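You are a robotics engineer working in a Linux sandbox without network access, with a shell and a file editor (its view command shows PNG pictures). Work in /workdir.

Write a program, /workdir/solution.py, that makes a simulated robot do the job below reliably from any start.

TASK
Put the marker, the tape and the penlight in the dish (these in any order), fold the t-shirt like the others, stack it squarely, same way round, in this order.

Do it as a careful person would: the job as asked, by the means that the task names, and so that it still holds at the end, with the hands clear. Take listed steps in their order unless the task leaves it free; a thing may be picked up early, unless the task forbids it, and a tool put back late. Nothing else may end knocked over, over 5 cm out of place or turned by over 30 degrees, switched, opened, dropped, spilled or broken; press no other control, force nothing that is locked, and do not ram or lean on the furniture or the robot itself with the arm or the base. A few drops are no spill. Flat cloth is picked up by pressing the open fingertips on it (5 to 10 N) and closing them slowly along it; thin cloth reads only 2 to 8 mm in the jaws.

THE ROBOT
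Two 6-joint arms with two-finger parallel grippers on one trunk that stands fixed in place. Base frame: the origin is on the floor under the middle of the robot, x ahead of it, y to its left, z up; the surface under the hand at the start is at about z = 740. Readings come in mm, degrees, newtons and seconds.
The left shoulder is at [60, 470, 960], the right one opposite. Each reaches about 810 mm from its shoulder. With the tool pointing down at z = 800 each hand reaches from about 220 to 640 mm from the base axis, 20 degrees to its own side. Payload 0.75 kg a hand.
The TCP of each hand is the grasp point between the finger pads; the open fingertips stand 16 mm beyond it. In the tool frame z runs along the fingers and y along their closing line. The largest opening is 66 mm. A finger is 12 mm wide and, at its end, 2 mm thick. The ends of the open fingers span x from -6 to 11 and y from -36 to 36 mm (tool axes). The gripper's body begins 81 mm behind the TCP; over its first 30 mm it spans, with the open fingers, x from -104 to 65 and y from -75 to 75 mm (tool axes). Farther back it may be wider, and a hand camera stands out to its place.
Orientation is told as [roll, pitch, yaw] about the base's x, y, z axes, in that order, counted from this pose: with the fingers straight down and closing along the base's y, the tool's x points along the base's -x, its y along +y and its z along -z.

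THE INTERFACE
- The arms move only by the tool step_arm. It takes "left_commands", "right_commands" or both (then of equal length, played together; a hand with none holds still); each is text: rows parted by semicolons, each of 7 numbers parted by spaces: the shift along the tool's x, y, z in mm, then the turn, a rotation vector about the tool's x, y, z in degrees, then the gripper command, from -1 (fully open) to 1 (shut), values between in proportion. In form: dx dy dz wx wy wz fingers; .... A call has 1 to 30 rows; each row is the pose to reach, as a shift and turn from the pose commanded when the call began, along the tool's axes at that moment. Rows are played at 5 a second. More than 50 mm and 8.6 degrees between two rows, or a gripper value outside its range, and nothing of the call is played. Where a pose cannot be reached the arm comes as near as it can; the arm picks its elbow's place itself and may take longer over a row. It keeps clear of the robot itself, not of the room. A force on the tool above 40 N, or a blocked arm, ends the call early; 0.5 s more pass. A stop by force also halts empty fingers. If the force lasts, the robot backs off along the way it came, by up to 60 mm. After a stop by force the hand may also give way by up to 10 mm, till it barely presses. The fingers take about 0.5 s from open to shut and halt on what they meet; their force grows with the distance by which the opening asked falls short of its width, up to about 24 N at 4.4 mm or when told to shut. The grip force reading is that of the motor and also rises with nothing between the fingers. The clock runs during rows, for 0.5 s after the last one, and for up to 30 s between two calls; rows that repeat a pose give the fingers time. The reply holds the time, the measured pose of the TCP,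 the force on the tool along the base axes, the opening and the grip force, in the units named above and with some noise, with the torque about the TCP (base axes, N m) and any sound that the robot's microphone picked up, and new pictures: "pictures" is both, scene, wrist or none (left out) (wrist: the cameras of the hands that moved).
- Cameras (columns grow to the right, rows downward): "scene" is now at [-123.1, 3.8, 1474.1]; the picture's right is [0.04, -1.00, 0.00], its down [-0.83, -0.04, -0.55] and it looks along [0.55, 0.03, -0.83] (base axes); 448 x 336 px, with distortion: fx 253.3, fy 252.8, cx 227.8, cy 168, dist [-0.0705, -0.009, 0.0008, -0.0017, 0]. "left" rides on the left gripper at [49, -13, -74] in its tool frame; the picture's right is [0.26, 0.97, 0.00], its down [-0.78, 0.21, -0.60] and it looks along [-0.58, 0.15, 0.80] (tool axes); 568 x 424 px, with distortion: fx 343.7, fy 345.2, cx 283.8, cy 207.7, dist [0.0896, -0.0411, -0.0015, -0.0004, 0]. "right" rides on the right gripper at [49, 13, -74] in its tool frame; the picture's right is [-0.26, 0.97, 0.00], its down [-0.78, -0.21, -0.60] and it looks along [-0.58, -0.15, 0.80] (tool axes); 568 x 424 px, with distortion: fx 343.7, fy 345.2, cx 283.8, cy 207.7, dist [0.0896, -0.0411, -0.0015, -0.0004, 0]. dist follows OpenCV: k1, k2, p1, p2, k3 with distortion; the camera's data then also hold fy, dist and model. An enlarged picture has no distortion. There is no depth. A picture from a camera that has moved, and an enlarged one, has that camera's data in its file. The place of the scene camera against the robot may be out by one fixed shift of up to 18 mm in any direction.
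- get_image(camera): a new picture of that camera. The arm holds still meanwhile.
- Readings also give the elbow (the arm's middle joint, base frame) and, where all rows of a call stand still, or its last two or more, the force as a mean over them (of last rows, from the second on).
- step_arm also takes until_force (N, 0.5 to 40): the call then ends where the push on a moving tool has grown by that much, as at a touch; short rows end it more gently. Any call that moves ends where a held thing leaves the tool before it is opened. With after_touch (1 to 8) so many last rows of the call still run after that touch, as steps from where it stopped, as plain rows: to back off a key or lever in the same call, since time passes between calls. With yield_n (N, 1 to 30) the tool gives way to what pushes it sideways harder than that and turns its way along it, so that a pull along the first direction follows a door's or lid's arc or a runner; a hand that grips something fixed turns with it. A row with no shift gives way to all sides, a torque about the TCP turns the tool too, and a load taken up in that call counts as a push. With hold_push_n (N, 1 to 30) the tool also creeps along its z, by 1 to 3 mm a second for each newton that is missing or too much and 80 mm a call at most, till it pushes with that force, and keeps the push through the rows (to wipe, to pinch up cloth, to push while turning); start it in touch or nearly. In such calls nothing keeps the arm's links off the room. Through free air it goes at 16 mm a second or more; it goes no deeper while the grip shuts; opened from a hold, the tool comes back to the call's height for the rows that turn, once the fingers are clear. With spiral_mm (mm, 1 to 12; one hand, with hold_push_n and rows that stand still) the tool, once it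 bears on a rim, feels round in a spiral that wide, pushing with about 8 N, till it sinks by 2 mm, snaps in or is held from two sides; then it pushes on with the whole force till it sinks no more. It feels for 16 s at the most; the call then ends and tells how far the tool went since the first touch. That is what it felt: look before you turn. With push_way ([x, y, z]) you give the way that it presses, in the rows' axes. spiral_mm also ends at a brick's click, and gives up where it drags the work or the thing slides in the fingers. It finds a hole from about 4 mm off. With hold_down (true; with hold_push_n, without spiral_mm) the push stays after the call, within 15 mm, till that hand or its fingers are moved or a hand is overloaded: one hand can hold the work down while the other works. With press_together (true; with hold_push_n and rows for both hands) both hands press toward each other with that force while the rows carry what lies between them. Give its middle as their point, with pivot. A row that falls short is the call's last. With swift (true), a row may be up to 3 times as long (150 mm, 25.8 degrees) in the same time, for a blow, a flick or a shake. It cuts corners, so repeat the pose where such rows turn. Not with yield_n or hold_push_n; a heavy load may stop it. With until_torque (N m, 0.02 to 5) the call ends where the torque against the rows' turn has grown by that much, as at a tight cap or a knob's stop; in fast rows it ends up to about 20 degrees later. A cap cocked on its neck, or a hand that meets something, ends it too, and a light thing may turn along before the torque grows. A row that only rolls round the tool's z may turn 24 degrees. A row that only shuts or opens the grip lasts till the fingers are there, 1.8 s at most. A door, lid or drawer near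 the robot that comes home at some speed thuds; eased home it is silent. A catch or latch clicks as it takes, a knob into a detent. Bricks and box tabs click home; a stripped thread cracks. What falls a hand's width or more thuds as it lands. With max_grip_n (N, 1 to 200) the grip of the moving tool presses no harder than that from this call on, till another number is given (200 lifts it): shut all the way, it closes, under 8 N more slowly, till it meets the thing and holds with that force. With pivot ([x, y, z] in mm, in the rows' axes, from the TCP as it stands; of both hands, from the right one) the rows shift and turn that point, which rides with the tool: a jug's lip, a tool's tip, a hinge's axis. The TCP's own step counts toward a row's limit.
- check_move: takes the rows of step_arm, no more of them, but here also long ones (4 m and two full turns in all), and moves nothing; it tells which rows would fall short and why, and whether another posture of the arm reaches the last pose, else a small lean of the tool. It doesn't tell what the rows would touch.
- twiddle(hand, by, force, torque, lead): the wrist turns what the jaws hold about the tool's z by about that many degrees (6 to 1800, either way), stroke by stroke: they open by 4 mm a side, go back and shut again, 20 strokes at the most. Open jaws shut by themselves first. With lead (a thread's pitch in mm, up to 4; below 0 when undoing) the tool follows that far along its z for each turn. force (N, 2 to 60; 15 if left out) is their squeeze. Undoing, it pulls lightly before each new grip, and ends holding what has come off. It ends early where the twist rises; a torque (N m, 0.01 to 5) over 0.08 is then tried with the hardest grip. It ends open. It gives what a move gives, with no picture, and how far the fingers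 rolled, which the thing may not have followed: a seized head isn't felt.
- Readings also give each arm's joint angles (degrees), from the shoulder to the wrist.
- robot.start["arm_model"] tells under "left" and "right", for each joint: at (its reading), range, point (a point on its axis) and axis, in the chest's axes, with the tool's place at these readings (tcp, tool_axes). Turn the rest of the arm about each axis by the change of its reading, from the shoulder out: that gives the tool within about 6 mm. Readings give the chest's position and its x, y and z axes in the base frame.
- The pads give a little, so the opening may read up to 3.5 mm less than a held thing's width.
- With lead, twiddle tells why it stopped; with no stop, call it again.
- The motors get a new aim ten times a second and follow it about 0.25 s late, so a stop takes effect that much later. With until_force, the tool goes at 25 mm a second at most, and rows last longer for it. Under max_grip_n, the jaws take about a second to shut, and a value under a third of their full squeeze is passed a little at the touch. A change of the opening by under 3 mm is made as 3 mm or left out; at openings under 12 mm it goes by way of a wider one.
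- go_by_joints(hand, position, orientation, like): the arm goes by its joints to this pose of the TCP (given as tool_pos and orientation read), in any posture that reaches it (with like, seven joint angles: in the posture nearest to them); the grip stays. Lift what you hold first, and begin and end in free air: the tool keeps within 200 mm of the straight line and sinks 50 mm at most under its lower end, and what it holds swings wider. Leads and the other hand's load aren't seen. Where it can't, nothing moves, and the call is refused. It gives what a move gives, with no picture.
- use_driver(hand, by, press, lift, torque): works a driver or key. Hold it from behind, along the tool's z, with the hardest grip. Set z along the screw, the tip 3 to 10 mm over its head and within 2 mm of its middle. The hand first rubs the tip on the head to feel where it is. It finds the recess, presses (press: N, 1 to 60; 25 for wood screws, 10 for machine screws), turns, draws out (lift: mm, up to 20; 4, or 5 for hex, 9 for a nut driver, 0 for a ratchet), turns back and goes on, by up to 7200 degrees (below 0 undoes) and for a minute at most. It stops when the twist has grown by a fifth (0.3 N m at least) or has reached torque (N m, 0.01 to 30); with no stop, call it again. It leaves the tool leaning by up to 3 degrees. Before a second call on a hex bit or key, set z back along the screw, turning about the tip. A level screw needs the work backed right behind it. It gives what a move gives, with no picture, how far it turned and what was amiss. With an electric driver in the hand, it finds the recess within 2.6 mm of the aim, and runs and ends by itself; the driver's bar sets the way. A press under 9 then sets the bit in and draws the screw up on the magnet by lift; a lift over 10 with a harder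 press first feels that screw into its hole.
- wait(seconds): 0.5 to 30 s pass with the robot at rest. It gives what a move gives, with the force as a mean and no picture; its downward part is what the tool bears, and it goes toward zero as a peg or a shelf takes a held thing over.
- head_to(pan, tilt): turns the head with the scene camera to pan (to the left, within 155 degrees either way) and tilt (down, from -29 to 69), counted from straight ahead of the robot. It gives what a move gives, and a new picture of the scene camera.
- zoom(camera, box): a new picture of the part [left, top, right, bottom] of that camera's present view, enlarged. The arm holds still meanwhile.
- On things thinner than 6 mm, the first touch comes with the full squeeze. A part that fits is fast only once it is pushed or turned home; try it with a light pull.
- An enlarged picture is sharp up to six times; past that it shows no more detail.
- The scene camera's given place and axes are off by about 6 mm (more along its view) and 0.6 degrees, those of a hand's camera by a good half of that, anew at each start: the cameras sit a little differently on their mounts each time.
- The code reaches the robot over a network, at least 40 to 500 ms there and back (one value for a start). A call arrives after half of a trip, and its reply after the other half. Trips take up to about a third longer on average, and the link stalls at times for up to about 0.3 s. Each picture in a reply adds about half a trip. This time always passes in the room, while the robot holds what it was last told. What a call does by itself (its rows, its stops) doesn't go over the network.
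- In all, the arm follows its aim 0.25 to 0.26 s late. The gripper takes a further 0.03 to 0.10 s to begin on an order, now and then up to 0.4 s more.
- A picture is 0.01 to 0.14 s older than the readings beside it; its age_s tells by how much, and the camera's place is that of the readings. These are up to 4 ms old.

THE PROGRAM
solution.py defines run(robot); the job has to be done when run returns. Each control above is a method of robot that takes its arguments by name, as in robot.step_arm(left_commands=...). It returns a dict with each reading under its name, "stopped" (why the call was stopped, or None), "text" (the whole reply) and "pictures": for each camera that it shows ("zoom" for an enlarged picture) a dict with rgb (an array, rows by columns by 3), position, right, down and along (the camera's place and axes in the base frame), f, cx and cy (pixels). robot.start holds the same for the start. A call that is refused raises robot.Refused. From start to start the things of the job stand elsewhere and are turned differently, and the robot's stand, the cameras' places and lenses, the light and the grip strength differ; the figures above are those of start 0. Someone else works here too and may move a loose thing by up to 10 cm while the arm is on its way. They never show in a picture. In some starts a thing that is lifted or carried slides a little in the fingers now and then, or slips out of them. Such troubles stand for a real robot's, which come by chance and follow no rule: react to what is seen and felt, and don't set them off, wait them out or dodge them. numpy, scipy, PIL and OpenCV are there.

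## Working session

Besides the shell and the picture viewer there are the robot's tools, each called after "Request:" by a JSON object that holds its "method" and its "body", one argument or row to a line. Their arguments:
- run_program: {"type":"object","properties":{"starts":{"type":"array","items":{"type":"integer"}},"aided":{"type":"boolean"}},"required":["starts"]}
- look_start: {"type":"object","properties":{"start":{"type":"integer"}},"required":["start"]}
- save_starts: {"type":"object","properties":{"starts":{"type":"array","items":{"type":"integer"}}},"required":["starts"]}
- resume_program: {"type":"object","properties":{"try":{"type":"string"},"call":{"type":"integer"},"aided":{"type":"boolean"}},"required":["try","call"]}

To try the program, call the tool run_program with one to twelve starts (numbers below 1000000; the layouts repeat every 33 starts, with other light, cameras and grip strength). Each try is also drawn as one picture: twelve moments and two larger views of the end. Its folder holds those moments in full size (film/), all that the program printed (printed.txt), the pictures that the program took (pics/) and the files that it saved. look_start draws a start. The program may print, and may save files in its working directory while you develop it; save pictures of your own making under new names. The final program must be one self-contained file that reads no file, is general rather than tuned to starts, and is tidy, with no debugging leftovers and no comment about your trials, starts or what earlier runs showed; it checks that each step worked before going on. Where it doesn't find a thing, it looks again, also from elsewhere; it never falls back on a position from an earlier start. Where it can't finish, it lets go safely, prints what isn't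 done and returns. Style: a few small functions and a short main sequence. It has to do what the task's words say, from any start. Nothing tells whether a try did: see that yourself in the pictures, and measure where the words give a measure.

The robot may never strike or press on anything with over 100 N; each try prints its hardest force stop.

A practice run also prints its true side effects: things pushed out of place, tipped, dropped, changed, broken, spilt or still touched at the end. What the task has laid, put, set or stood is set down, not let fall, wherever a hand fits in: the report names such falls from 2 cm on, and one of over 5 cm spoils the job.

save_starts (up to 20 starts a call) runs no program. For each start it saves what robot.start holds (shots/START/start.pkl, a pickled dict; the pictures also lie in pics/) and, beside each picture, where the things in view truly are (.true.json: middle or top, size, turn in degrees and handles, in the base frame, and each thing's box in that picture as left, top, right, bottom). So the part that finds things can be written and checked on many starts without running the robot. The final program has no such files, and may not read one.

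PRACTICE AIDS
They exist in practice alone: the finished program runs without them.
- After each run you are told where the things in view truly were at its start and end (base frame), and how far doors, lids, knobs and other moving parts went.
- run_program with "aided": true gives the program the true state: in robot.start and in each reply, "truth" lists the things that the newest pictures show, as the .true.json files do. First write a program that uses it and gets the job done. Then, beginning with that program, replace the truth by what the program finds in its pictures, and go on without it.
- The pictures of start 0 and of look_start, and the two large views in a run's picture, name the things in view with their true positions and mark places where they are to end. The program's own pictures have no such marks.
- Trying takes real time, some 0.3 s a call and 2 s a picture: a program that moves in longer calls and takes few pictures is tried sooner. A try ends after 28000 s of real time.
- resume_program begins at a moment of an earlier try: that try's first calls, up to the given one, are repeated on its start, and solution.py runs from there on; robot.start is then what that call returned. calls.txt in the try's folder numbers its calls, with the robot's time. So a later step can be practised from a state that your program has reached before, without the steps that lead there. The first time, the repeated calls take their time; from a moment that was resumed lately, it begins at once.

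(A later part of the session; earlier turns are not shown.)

Request:
{"method": "run_program", "body": {
  "starts": [2,3,4,6,7,12,13,17,20,23,28,29],
  "aided": true
}}

```text
start 2: the program ran to its end; ended at 34 s after 33 calls; force stops 0; side effects: none; picture: runs/012_start2/film.png
truly, at the start (base frame, mm): marker middle [390.0, -339.0, 751.0], turned 3.0 degrees; dish top [413.0, 285.0, 744.0], turned -76.0 degrees; tape middle [511.0, -370.0, 753.0], turned -51.0 degrees; penlight middle [606.0, 350.0, 749.0], turned 158.0 degrees; work t-shirt middle [590.0, -58.0, 750.0], its own corners (two of the hem, then the upper outer ends) [[352.0, -292.0, 742.0], [281.0, 175.0, 750.0], [669.0, 280.0, 747.0], [779.0, -398.0, 744.0]], the middle of its top edge [823.0, -59.0, 742.0], 73% lying open
truly, at the end (base frame, mm): marker middle [390.0, -339.0, 751.0], turned 3.0 degrees; dish top [413.0, 285.0, 744.0], turned -76.0 degrees; tape middle [511.0, -370.0, 753.0], turned -51.0 degrees; penlight middle [606.0, 350.0, 749.0], turned 158.0 degrees; work t-shirt middle [590.0, -58.0, 750.0], its own corners (two of the hem, then the upper outer ends) [[352.0, -292.0, 742.0], [281.0, 175.0, 750.0], [669.0, 280.0, 747.0], [779.0, -398.0, 744.0]], the middle of its top edge [823.0, -59.0, 742.0], 73% lying open; dish middle [413.0, 285.0, 755.0], turned -76.0 degrees; folded t-shirt middle [482.0, -586.0, 769.0], turned -89.0 degrees; folded t-shirt middle [500.0, -593.0, 749.0], turned -91.0 degrees

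start 3: the program ran to its end; ended at 37 s after 38 calls; force stops 0; side effects: none; picture: runs/012_start3/film.png
truly, at the start (base frame, mm): marker middle [372.0, -355.0, 751.0], turned -23.0 degrees; dish top [417.0, 321.0, 744.0], turned -78.0 degrees; tape middle [497.0, -373.0, 753.0], turned -81.0 degrees; penlight middle [583.0, 362.0, 749.0], turned -50.0 degrees; work t-shirt middle [590.0, -58.0, 750.0], its own corners (two of the hem, then the upper outer ends) [[352.0, -292.0, 742.0], [281.0, 175.0, 750.0], [669.0, 280.0, 747.0], [779.0, -398.0, 744.0]], the middle of its top edge [823.0, -59.0, 742.0], 73% lying open; dish middle [417.0, 321.0, 755.0], turned -78.0 degrees
truly, at the end (base frame, mm): marker middle [372.0, -355.0, 751.0], turned -23.0 degrees; dish top [417.0, 321.0, 744.0], turned -78.0 degrees; tape middle [497.0, -373.0, 753.0], turned -81.0 degrees; penlight middle [583.0, 362.0, 749.0], turned -50.0 degrees; work t-shirt middle [590.0, -58.0, 750.0], its own corners (two of the hem, then the upper outer ends) [[352.0, -292.0, 742.0], [281.0, 175.0, 750.0], [669.0, 280.0, 747.0], [779.0, -398.0, 744.0]], the middle of its top edge [823.0, -59.0, 742.0], 73% lying open; dish middle [417.0, 321.0, 755.0], turned -78.0 degrees; folded t-shirt middle [482.0, -586.0, 769.0], turned -89.0 degrees; folded t-shirt middle [500.0, -593.0, 749.0], turned -91.0 degrees

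start 4: the program ran to its end; ended at 37 s after 38 calls; force stops 0; side effects: none; picture: runs/012_start4/film.png
truly, at the start (base frame, mm): marker middle [333.0, -336.0, 751.0], turned 21.0 degrees; dish top [358.0, 297.0, 744.0], turned -87.0 degrees; tape middle [522.0, -369.0, 753.0], turned -98.0 degrees; penlight middle [615.0, 398.0, 749.0], turned -59.0 degrees; work t-shirt middle [540.0, -58.0, 750.0], its own corners (two of the hem, then the upper outer ends) [[302.0, -292.0, 742.0], [231.0, 175.0, 750.0], [619.0, 280.0, 747.0], [729.0, -398.0, 744.0]], the middle of its top edge [773.0, -59.0, 742.0], 73% lying open; dish middle [358.0, 297.0, 755.0], turned -87.0 degrees
truly, at the end (base frame, mm): marker middle [333.0, -336.0, 751.0], turned 21.0 degrees; dish top [358.0, 297.0, 744.0], turned -87.0 degrees; tape middle [522.0, -369.0, 753.0], turned -98.0 degrees; penlight middle [615.0, 398.0, 749.0], turned -59.0 degrees; work t-shirt middle [540.0, -58.0, 750.0], its own corners (two of the hem, then the upper outer ends) [[302.0, -292.0, 742.0], [231.0, 175.0, 750.0], [619.0, 280.0, 747.0], [729.0, -398.0, 744.0]], the middle of its top edge [773.0, -59.0, 742.0], 73% lying open; dish middle [358.0, 297.0, 755.0], turned -87.0 degrees; folded t-shirt middle [432.0, -586.0, 769.0], turned -89.0 degrees; folded t-shirt middle [450.0, -593.0, 749.0], turned -91.0 degrees

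start 6: the program ran to its end; ended at 35 s after 38 calls; force stops 0; side effects: none; picture: runs/012_start6/film.png
truly, at the start (base frame, mm): marker middle [342.0, -344.0, 751.0], turned 10.0 degrees; dish top [311.0, 273.0, 744.0], turned -85.0 degrees; tape middle [479.0, -344.0, 753.0], turned -97.0 degrees; penlight middle [440.0, 259.0, 749.0], turned -96.0 degrees; work t-shirt middle [490.0, -58.0, 750.0], its own corners (two of the hem, then the upper outer ends) [[252.0, -292.0, 742.0], [181.0, 175.0, 750.0], [569.0, 280.0, 747.0], [679.0, -398.0, 744.0]], the middle of its top edge [723.0, -59.0, 742.0], 73% lying open; dish middle [311.0, 273.0, 755.0], turned -85.0 degrees
truly, at the end (base frame, mm): marker middle [342.0, -344.0, 751.0], turned 10.0 degrees; dish top [311.0, 273.0, 744.0], turned -85.0 degrees; tape middle [479.0, -344.0, 753.0], turned -97.0 degrees; penlight middle [440.0, 259.0, 749.0], turned -96.0 degrees; work t-shirt middle [490.0, -58.0, 750.0], its own corners (two of the hem, then the upper outer ends) [[252.0, -292.0, 742.0], [181.0, 175.0, 750.0], [569.0, 280.0, 747.0], [679.0, -398.0, 744.0]], the middle of its top edge [723.0, -59.0, 742.0], 73% lying open; dish middle [311.0, 273.0, 755.0], turned -85.0 degrees; folded t-shirt middle [382.0, -586.0, 769.0], turned -89.0 degrees; folded t-shirt middle [400.0, -593.0, 749.0], turned -91.0 degrees

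start 7: the program ran to its end; ended at 51 s after 38 calls; force stops 0; side effects: none; picture: runs/012_start7/film.png
truly, at the start (base frame, mm): marker middle [269.0, -334.0, 751.0], turned -2.0 degrees; dish top [297.0, 370.0, 744.0], turned -84.0 degrees; tape middle [453.0, -322.0, 753.0], turned -82.0 degrees; penlight middle [487.0, 429.0, 749.0], turned 98.0 degrees; work t-shirt middle [490.0, -8.0, 750.0], its own corners (two of the hem, then the upper outer ends) [[252.0, -242.0, 742.0], [181.0, 225.0, 750.0], [569.0, 330.0, 747.0], [679.0, -348.0, 744.0]], the middle of its top edge [723.0, -9.0, 742.0], 73% lying open; dish middle [297.0, 370.0, 755.0], turned -84.0 degrees
truly, at the end (base frame, mm): marker middle [269.0, -334.0, 751.0], turned -2.0 degrees; dish top [297.0, 370.0, 744.0], turned -84.0 degrees; tape middle [453.0, -322.0, 753.0], turned -82.0 degrees; penlight middle [487.0, 429.0, 749.0], turned 98.0 degrees; work t-shirt middle [490.0, -8.0, 750.0], its own corners (two of the hem, then the upper outer ends) [[252.0, -242.0, 742.0], [181.0, 225.0, 750.0], [569.0, 330.0, 747.0], [679.0, -348.0, 744.0]], the middle of its top edge [723.0, -9.0, 742.0], 73% lying open; dish middle [297.0, 370.0, 755.0], turned -84.0 degrees; folded t-shirt middle [382.0, -536.0, 769.0], turned -89.0 degrees; folded t-shirt middle [400.0, -543.0, 749.0], turned -91.0 degrees

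start 12: the program ran to its end; ended at 38 s after 38 calls; force stops 0; side effects: none; picture: runs/012_start12/film.png
truly, at the start (base frame, mm): marker middle [317.0, -276.0, 751.0], turned 7.0 degrees; dish top [337.0, 365.0, 744.0], turned -93.0 degrees; tape middle [498.0, -295.0, 753.0], turned -96.0 degrees; penlight middle [568.0, 401.0, 749.0], turned -8.0 degrees; work t-shirt middle [540.0, -8.0, 750.0], its own corners (two of the hem, then the upper outer ends) [[302.0, -242.0, 742.0], [231.0, 225.0, 750.0], [619.0, 330.0, 747.0], [729.0, -348.0, 744.0]], the middle of its top edge [773.0, -9.0, 742.0], 73% lying open; dish middle [337.0, 365.0, 755.0], turned -93.0 degrees
truly, at the end (base frame, mm): marker middle [317.0, -276.0, 751.0], turned 7.0 degrees; dish top [337.0, 365.0, 744.0], turned -93.0 degrees; tape middle [498.0, -295.0, 753.0], turned -96.0 degrees; penlight middle [568.0, 401.0, 749.0], turned -8.0 degrees; work t-shirt middle [540.0, -8.0, 750.0], its own corners (two of the hem, then the upper outer ends) [[302.0, -242.0, 742.0], [231.0, 225.0, 750.0], [619.0, 330.0, 747.0], [729.0, -348.0, 744.0]], the middle of its top edge [773.0, -9.0, 742.0], 73% lying open; dish middle [337.0, 365.0, 755.0], turned -93.0 degrees; folded t-shirt middle [432.0, -536.0, 769.0], turned -89.0 degrees; folded t-shirt middle [450.0, -543.0, 749.0], turned -91.0 degrees

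start 13: the program ran to its end; ended at 33 s after 38 calls; force stops 0; side effects: none; picture: runs/012_start13/film.png
truly, at the start (base frame, mm): marker middle [394.0, -311.0, 751.0], turned -31.0 degrees; dish top [349.0, 380.0, 744.0], turned -87.0 degrees; tape middle [529.0, -296.0, 753.0], turned -92.0 degrees; penlight middle [579.0, 400.0, 749.0], turned 112.0 degrees; work t-shirt middle [540.0, -8.0, 750.0], its own corners (two of the hem, then the upper outer ends) [[302.0, -242.0, 742.0], [231.0, 225.0, 750.0], [619.0, 330.0, 747.0], [729.0, -348.0, 744.0]], the middle of its top edge [773.0, -9.0, 742.0], 73% lying open; dish middle [349.0, 380.0, 755.0], turned -87.0 degrees
truly, at the end (base frame, mm): marker middle [394.0, -311.0, 751.0], turned -31.0 degrees; dish top [349.0, 380.0, 744.0], turned -87.0 degrees; tape middle [529.0, -296.0, 753.0], turned -92.0 degrees; penlight middle [579.0, 400.0, 749.0], turned 112.0 degrees; work t-shirt middle [540.0, -8.0, 750.0], its own corners (two of the hem, then the upper outer ends) [[302.0, -242.0, 742.0], [231.0, 225.0, 750.0], [619.0, 330.0, 747.0], [729.0, -348.0, 744.0]], the middle of its top edge [773.0, -9.0, 742.0], 73% lying open; dish middle [349.0, 380.0, 755.0], turned -87.0 degrees; folded t-shirt middle [432.0, -536.0, 769.0], turned -89.0 degrees; folded t-shirt middle [450.0, -543.0, 749.0], turned -91.0 degrees

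start 17: the program ran to its end; ended at 30 s after 33 calls; force stops 0; side effects: none; picture: runs/012_start17/film.png
truly, at the start (base frame, mm): marker middle [270.0, -336.0, 751.0], turned -25.0 degrees; dish top [301.0, 266.0, 744.0], turned -88.0 degrees; tape middle [424.0, -368.0, 753.0], turned -92.0 degrees; penlight middle [484.0, 359.0, 749.0], turned 162.0 degrees; work t-shirt middle [490.0, -58.0, 750.0], its own corners (two of the hem, then the upper outer ends) [[252.0, -292.0, 742.0], [181.0, 175.0, 750.0], [569.0, 280.0, 747.0], [679.0, -398.0, 744.0]], the middle of its top edge [723.0, -59.0, 742.0], 73% lying open; dish middle [301.0, 266.0, 755.0], turned -88.0 degrees
truly, at the end (base frame, mm): marker middle [270.0, -336.0, 751.0], turned -25.0 degrees; dish top [301.0, 266.0, 744.0], turned -88.0 degrees; tape middle [424.0, -368.0, 753.0], turned -92.0 degrees; penlight middle [484.0, 359.0, 749.0], turned 162.0 degrees; work t-shirt middle [490.0, -58.0, 750.0], its own corners (two of the hem, then the upper outer ends) [[252.0, -292.0, 742.0], [181.0, 175.0, 750.0], [569.0, 280.0, 747.0], [679.0, -398.0, 744.0]], the middle of its top edge [723.0, -59.0, 742.0], 73% lying open; dish middle [301.0, 266.0, 755.0], turned -88.0 degrees; folded t-shirt middle [382.0, -586.0, 769.0], turned -89.0 degrees; folded t-shirt middle [400.0, -593.0, 749.0], turned -91.0 degrees

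start 20: the program ran to its end; ended at 37 s after 38 calls; force stops 0; side effects: none; picture: runs/012_start20/film.png
truly, at the start (base frame, mm): marker middle [279.0, -379.0, 751.0], turned -5.0 degrees; dish top [302.0, 288.0, 744.0], turned -109.0 degrees; tape middle [401.0, -389.0, 753.0], turned -107.0 degrees; penlight middle [442.0, 269.0, 749.0], turned -94.0 degrees; work t-shirt middle [490.0, -108.0, 750.0], its own corners (two of the hem, then the upper outer ends) [[252.0, -342.0, 742.0], [181.0, 125.0, 750.0], [569.0, 230.0, 747.0], [679.0, -448.0, 744.0]], the middle of its top edge [723.0, -109.0, 742.0], 73% lying open; dish middle [302.0, 288.0, 755.0], turned -109.0 degrees; folded t-shirt middle [382.0, -636.0, 769.0], turned -89.0 degrees
truly, at the end (base frame, mm): marker middle [279.0, -379.0, 751.0], turned -5.0 degrees; dish top [302.0, 288.0, 744.0], turned -109.0 degrees; tape middle [401.0, -389.0, 753.0], turned -107.0 degrees; penlight middle [442.0, 269.0, 749.0], turned -94.0 degrees; work t-shirt middle [490.0, -108.0, 750.0], its own corners (two of the hem, then the upper outer ends) [[252.0, -342.0, 742.0], [181.0, 125.0, 750.0], [569.0, 230.0, 747.0], [679.0, -448.0, 744.0]], the middle of its top edge [723.0, -109.0, 742.0], 73% lying open; dish middle [302.0, 288.0, 755.0], turned -109.0 degrees; folded t-shirt middle [382.0, -636.0, 769.0], turned -89.0 degrees; folded t-shirt middle [400.0, -643.0, 749.0], turned -91.0 degrees

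start 23: the program ran to its end; ended at 34 s after 38 calls; force stops 0; side effects: none; picture: runs/012_start23/film.png
truly, at the start (base frame, mm): marker middle [297.0, -334.0, 751.0], turned -24.0 degrees; dish top [292.0, 337.0, 744.0], turned -87.0 degrees; tape middle [429.0, -359.0, 753.0], turned -105.0 degrees; penlight middle [433.0, 276.0, 749.0], turned -62.0 degrees; work t-shirt middle [490.0, -58.0, 750.0], its own corners (two of the hem, then the upper outer ends) [[252.0, -292.0, 742.0], [181.0, 175.0, 750.0], [569.0, 280.0, 747.0], [679.0, -398.0, 744.0]], the middle of its top edge [723.0, -59.0, 742.0], 73% lying open; dish middle [292.0, 337.0, 755.0], turned -87.0 degrees; folded t-shirt middle [382.0, -586.0, 769.0], turned -89.0 degrees; folded t-shirt middle [400.0, -593.0, 749.0], turned -91.0 degrees
truly, at the end (base frame, mm): marker middle [297.0, -334.0, 751.0], turned -24.0 degrees; dish top [292.0, 337.0, 744.0], turned -87.0 degrees; tape middle [429.0, -359.0, 753.0], turned -105.0 degrees; penlight middle [433.0, 276.0, 749.0], turned -62.0 degrees; work t-shirt middle [490.0, -58.0, 750.0], its own corners (two of the hem, then the upper outer ends) [[252.0, -292.0, 742.0], [181.0, 175.0, 750.0], [569.0, 280.0, 747.0], [679.0, -398.0, 744.0]], the middle of its top edge [723.0, -59.0, 742.0], 73% lying open; dish middle [292.0, 337.0, 755.0], turned -87.0 degrees; folded t-shirt middle [382.0, -586.0, 769.0], turned -89.0 degrees; folded t-shirt middle [400.0, -593.0, 749.0], turned -91.0 degrees

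start 28: the program ran to its end; ended at 31 s after 38 calls; force stops 0; side effects: none; picture: runs/012_start28/film.png
truly, at the start (base frame, mm): marker middle [353.0, -338.0, 751.0], turned -4.0 degrees; dish top [384.0, 344.0, 744.0], turned -91.0 degrees; tape middle [480.0, -342.0, 753.0], turned -43.0 degrees; penlight middle [647.0, 404.0, 749.0], turned 83.0 degrees; work t-shirt middle [540.0, -58.0, 750.0], its own corners (two of the hem, then the upper outer ends) [[302.0, -292.0, 742.0], [231.0, 175.0, 750.0], [619.0, 280.0, 747.0], [729.0, -398.0, 744.0]], the middle of its top edge [773.0, -59.0, 742.0], 73% lying open; dish middle [384.0, 344.0, 755.0], turned -91.0 degrees
truly, at the end (base frame, mm): marker middle [353.0, -338.0, 751.0], turned -4.0 degrees; dish top [384.0, 344.0, 744.0], turned -91.0 degrees; tape middle [480.0, -342.0, 753.0], turned -43.0 degrees; penlight middle [647.0, 404.0, 749.0], turned 83.0 degrees; work t-shirt middle [540.0, -58.0, 750.0], its own corners (two of the hem, then the upper outer ends) [[302.0, -292.0, 742.0], [231.0, 175.0, 750.0], [619.0, 280.0, 747.0], [729.0, -398.0, 744.0]], the middle of its top edge [773.0, -59.0, 742.0], 73% lying open; dish middle [384.0, 344.0, 755.0], turned -91.0 degrees; folded t-shirt middle [432.0, -586.0, 769.0], turned -89.0 degrees; folded t-shirt middle [450.0, -593.0, 749.0], turned -92.0 degrees

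start 29: the program ran to its end; ended at 45 s after 38 calls; force stops 0; side effects: none; picture: runs/012_start29/film.png
truly, at the start (base frame, mm): marker middle [322.0, -353.0, 751.0], turned -1.0 degrees; dish top [368.0, 297.0, 744.0], turned -85.0 degrees; tape middle [475.0, -369.0, 753.0], turned -109.0 degrees; penlight middle [623.0, 391.0, 749.0], turned 97.0 degrees; work t-shirt middle [490.0, -58.0, 750.0], its own corners (two of the hem, then the upper outer ends) [[252.0, -292.0, 742.0], [181.0, 175.0, 750.0], [569.0, 280.0, 747.0], [679.0, -398.0, 744.0]], the middle of its top edge [723.0, -59.0, 742.0], 73% lying open; dish middle [368.0, 297.0, 755.0], turned -85.0 degrees
truly, at the end (base frame, mm): marker middle [322.0, -353.0, 751.0], turned -1.0 degrees; dish top [368.0, 297.0, 744.0], turned -85.0 degrees; tape middle [475.0, -369.0, 753.0], turned -109.0 degrees; penlight middle [623.0, 391.0, 749.0], turned 97.0 degrees; work t-shirt middle [490.0, -58.0, 750.0], its own corners (two of the hem, then the upper outer ends) [[252.0, -292.0, 742.0], [181.0, 175.0, 750.0], [569.0, 280.0, 747.0], [679.0, -398.0, 744.0]], the middle of its top edge [723.0, -59.0, 742.0], 73% lying open; dish middle [368.0, 297.0, 755.0], turned -85.0 degrees; folded t-shirt middle [382.0, -586.0, 769.0], turned -89.0 degrees; folded t-shirt middle [400.0, -593.0, 749.0], turned -91.0 degrees
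```

```bash
cd /workdir; ls; ls dev dev/out | head -80; cat dev/lib0.py
```

```text
__pycache__
dev
pics
runs
shots
solution.py
start0
dev:
d1.py
e1.py
e2.py
e3.py
e4.py
e5.py
e6.py
ids.py
lib0.py
mont.py
out
p1.py
seq.py
viz.py

dev/out:
a.png
b.png
m0.png
m12.png
m18.png
m24.png
m30.png
m6.png
import math, time, pickle, builtins
LOG=open('log.txt','w')
def print(*a): builtins.print(*a,file=LOG,flush=True)
import numpy as np, cv2
from scipy.spatial.transform import Rotation as Rot, Slerp
from PIL import Image
TABLE=740.0
DOWN=np.diag([-1.0,1.0,-1.0])
SH={'left':np.array([60.,470.,960.]),'right':np.array([60.,-470.,960.])}
def rpy2R(o): return Rot.from_euler('xyz',o,degrees=True).as_matrix()@DOWN
def R2rpy(R): return Rot.from_matrix(R@DOWN.T).as_euler('xyz',degrees=True)
def ori(yaw=0,lean=0,toward=0):
    t=math.radians(toward)
    return Rot.from_rotvec(math.radians(lean)*np.array([math.sin(t),-math.cos(t),0])).as_matrix()@rpy2R([0,0,yaw])
class Bot:
    def __init__(s,robot):
        s.r=robot; s.last=robot.start; s.n=0
        s.cmd={h:[s.pos(h),s.rot(h)] for h in SH}; s.g={h:-1.0 for h in SH}
    def pos(s,h): return np.array(s.last[h+'_tool_pos'],float)
    def rot(s,h): return rpy2R(s.last[h+'_orientation'])
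    def show(s,tag,hs=('left','right')):
        l=s.last
        for h in hs:
            print(f"{tag} t={l['t']:.1f} {h[0]} p={l[h+'_tool_pos']} err={np.round(s.pos(h)-s.cmd[h][0],1)} o={l[h+'_orientation']} F={l[h+'_force']} w={l[h+'_width']} g={l[h+'_grasp_force']} stop={l['stopped']}")
    def rows(s,paths,free=True,**kw):
        n=len(next(iter(paths.values())))
        for i in range(0,n,30):
            a={}
            for h,P in paths.items():
                p0,R0=s.cmd[h]
                a[h+'_commands']='; '.join(' '.join('%.3f'%v for v in [*(R0.T@(p-p0)),*Rot.from_matrix(R0.T@R).as_rotvec(degrees=True),g]) for p,R,g in P[i:i+30])
            s.last=s.r.step_arm(**a,**kw)
            for h,P in paths.items():
                p,R,g=P[i:i+30][-1]; s.cmd[h]=[np.array(p,float),R]; s.g[h]=g
                if s.last['stopped']: s.cmd[h]=[s.pos(h),s.rot(h)]
            if s.last['stopped']: print('STOP',s.last['t'],s.last['stopped']); break
        for h in paths:
            if h+' hand out of reach' in s.last['text'] and np.linalg.norm(s.pos(h)-s.cmd[h][0])>17: print('SHORT',h,np.round(s.pos(h)-s.cmd[h][0])); s.cmd[h]=[s.pos(h),s.rot(h)]
        return s.last
    def go(s,step=40,hold=0,kw={},**ways):
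        ways={h:(w if isinstance(w,list) else [w]) for h,w in ways.items()}
        cur={h:(s.cmd[h][0],s.cmd[h][1],s.g[h]) for h in ways}; out={h:[] for h in ways}
        for k in range(len(next(iter(ways.values())))):
            nx={}
            n=1
            for h in ways:
                w=list(ways[h][k])+[None]*2
                nx[h]=tuple(cur[h][i] if w[i] is None else (np.array(w[i],float) if i<2 else w[i]) for i in range(3))
                n=max(n,math.ceil(np.linalg.norm(nx[h][0]-cur[h][0])/step),math.ceil(np.degrees(Rot.from_matrix(cur[h][1].T@nx[h][1]).magnitude())/8.3))
            for h in ways:
                rv=Rot.from_matrix(cur[h][1].T@nx[h][1]).as_rotvec()
                for j in range(1,n+1):
                    f=j/n
                    out[h].append((cur[h][0]+f*(nx[h][0]-cur[h][0]),cur[h][1]@Rot.from_rotvec(f*rv).as_matrix(),cur[h][2]+f*(nx[h][2]-cur[h][2])))
            cur=nx
        for h in ways: out[h]+= [out[h][-1]]*hold
        return s.rows(out,**kw)
    def save(s,name,pic):
        pickle.dump(pic,open(name+'.pkl','wb'))
    def snap(s,name,cam='scene',box=None):
        p=(s.r.get_image(camera=cam)['pictures'][cam] if box is None else s.r.zoom(camera=cam,box=box)['pictures']['zoom'])
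        s.save(name,p); return p
def V(*a): return np.array(a,float)
def P3(xy,z): return np.array([xy[0],xy[1],z],float)
def uv(deg): return V(math.cos(math.radians(deg)),math.sin(math.radians(deg)))
def azim(h,p): return math.degrees(math.atan2(p[1]-SH[h][1],p[0]-SH[h][0]))
def span(h,p,R): return np.linalg.norm(p-200*R[:,2]-SH[h])
def reach(h,p,R,lim=585):
    t=math.radians(azim(h,p)); ax=V(math.sin(t),-math.cos(t),0)
    for a in range(0,95):
        Q=Rot.from_rotvec(math.radians(a)*ax).as_matrix()@R
        if span(h,p,Q)<=lim: break
    return Q
def level(h,p,yaw,lim=585):
    """closing line level; leans about it as needed"""
    sg=1 if math.cos(math.radians(yaw-azim(h,p)))>0 else -1
    for a in range(0,46):
        Q=ori(yaw,sg*a,yaw)
        if span(h,p,Q)<=lim: break
    return Q
def gw(w): return 1-2*w/66.
def tip2tcp(tip,R): return tip-R@V(2.5,0,16)
def low(R,w):  # how far the lowest fingertip corner is under the tip centre
    return 8.5*abs(R[2,0])+(w/2+2)*abs(R[2,1])
def truth(b,name):
    for t in b.last.get('truth',[]):
        if t['name']==name and 'centre' in t: return t
class B2(Bot):
    def tips(s,step=45,hold=0,kw={},**ways):
        ways={h:(w if isinstance(w,list) else [w]) for h,w in ways.items()}
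        o={}
        for h,W in ways.items():
            o[h]=[]; R=s.cmd[h][1]
            for w in W:
                w=list(w)+[None]*2
                R=R if w[1] is None else w[1]
                o[h].append((tip2tcp(V(*w[0]),R),R,w[2]))
        return s.go(step=step,hold=hold,kw=kw,**o)
    def tip(s,h): return s.pos(h)+s.rot(h)@V(2.5,0,16)
    def ctip(s,h): return s.cmd[h][0]+s.cmd[h][1]@V(2.5,0,16)
    def lower(s,T,step=14):
        """T: hand -> fingertip goal, approached from the measured place"""
        s.tips(step=step,hold=1,kw=dict(free=False),**{h:(s.ctip(h)+t-s.tip(h),) for h,t in T.items()})
    def pinch(s,G,z=742,press=6,over=830):
        s.tips(**{h:[(P3(g[0],over),g[1],gw(g[2])),(P3(g[0],z+40),)] for h,g in G.items()})
        s.lower({h:P3(g[0],z-4+low(g[1],g[2])) for h,g in G.items()}); s.show('down',G)
        P={}
        for h,g in G.items():
            d=s.pos(h)[2]-s.cmd[h][0][2]; p,R=s.cmd[h]
            P[h]=[(p+V(0,0,np.clip(d-press-1.5,-4,8)),R,1)]*2
        s.rows(P,free=False); s.show('shut',G)
    def look(s,name,box=[100,75,370,277]):
        r=s.r.zoom(camera='scene',box=box); s.last=r if 'left_tool_pos' in r else s.last
        s.pic=r['pictures']['zoom']; s.save('%02d_%s'%(s.n,name),s.pic); s.n+=1
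        t=[t for t in r.get('truth',[]) if t['name']=='work t-shirt']
        if t: s.shirt=t[0]; print(name,'t=%.1f'%s.last['t'],'real=%d'%(time.time()-s.T),{k:t[0].get(k) for k in ('own_corners','neck','top_z','corners')})
    def wrist(s,name,h):
        s.save('%02d_%s'%(s.n,name),s.r.get_image(camera=h)['pictures'][h]); s.n+=1
    def park(s):
        w={}
        for h,sg in (('left',1),('right',-1)):
            p=s.ctip(h); q=P3(p,max(p[2],880))
            w[h]=[(q,reach(h,q,s.cmd[h][1])),(V(330,sg*520,960),ori(0))]
        s.tips(step=49,**w)
    def shift_item(s,h,t,to):
        c=V(*t['centre']); yaw=(t['yaw']-azim(h,c)+90)%180-90+azim(h,c); R=level(h,c,yaw)
        s.tips(**{h:[(P3(c,830),R,-1),(P3(c,765),),]}); e=c[:2]-s.tip(h)[:2]
        s.tips(step=12,**{h:[(P3(c[:2]+e,742),),(P3(c[:2]+e,742.2),None,1)]},hold=1); s.show('item',[h])
        s.tips(**{h:[(P3(c,830),),(P3(to,830),level(h,P3(to,760),0 if t['name']=='tape' else -20)),(P3(to,760),),(P3(to,741),)]}); s.go(**{h:(None,None,-1)},hold=2); s.tips(**{h:(P3(to,830),)})
def start_id(robot):
    p=robot.start['left_tool_pos']; return IDS.get(tuple(p))

def project(p,P):
    d=np.asarray(P,float)-p['position']; z=d@p['along']
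    return np.stack([p['cx']+p['f']*(d@p['right'])/z,p['cy']+p['f']*(d@p['down'])/z],-1)
def cloth_pts(p,z,seed,yr=(-440,420)):
    X,Y=np.meshgrid(np.arange(150,900,2.),np.arange(yr[0],yr[1],2.),indexing='ij')
    q=project(p,np.stack([X,Y,X*0+z],-1)).astype(np.float32)
    im=cv2.remap(p['rgb'],q[...,0],q[...,1],cv2.INTER_LINEAR).astype(float)
    m=((im[...,2]-im[...,0])/(im[...,2]+im[...,0]+10)>0.13).astype(np.uint8)
    m=cv2.morphologyEx(m,cv2.MORPH_OPEN,np.ones((3,3),np.uint8))
    n,l,st,c=cv2.connectedComponentsWithStats(m); k=1+np.argmax(st[1:,4])
    return np.stack([X[l==k],Y[l==k]],-1)
```

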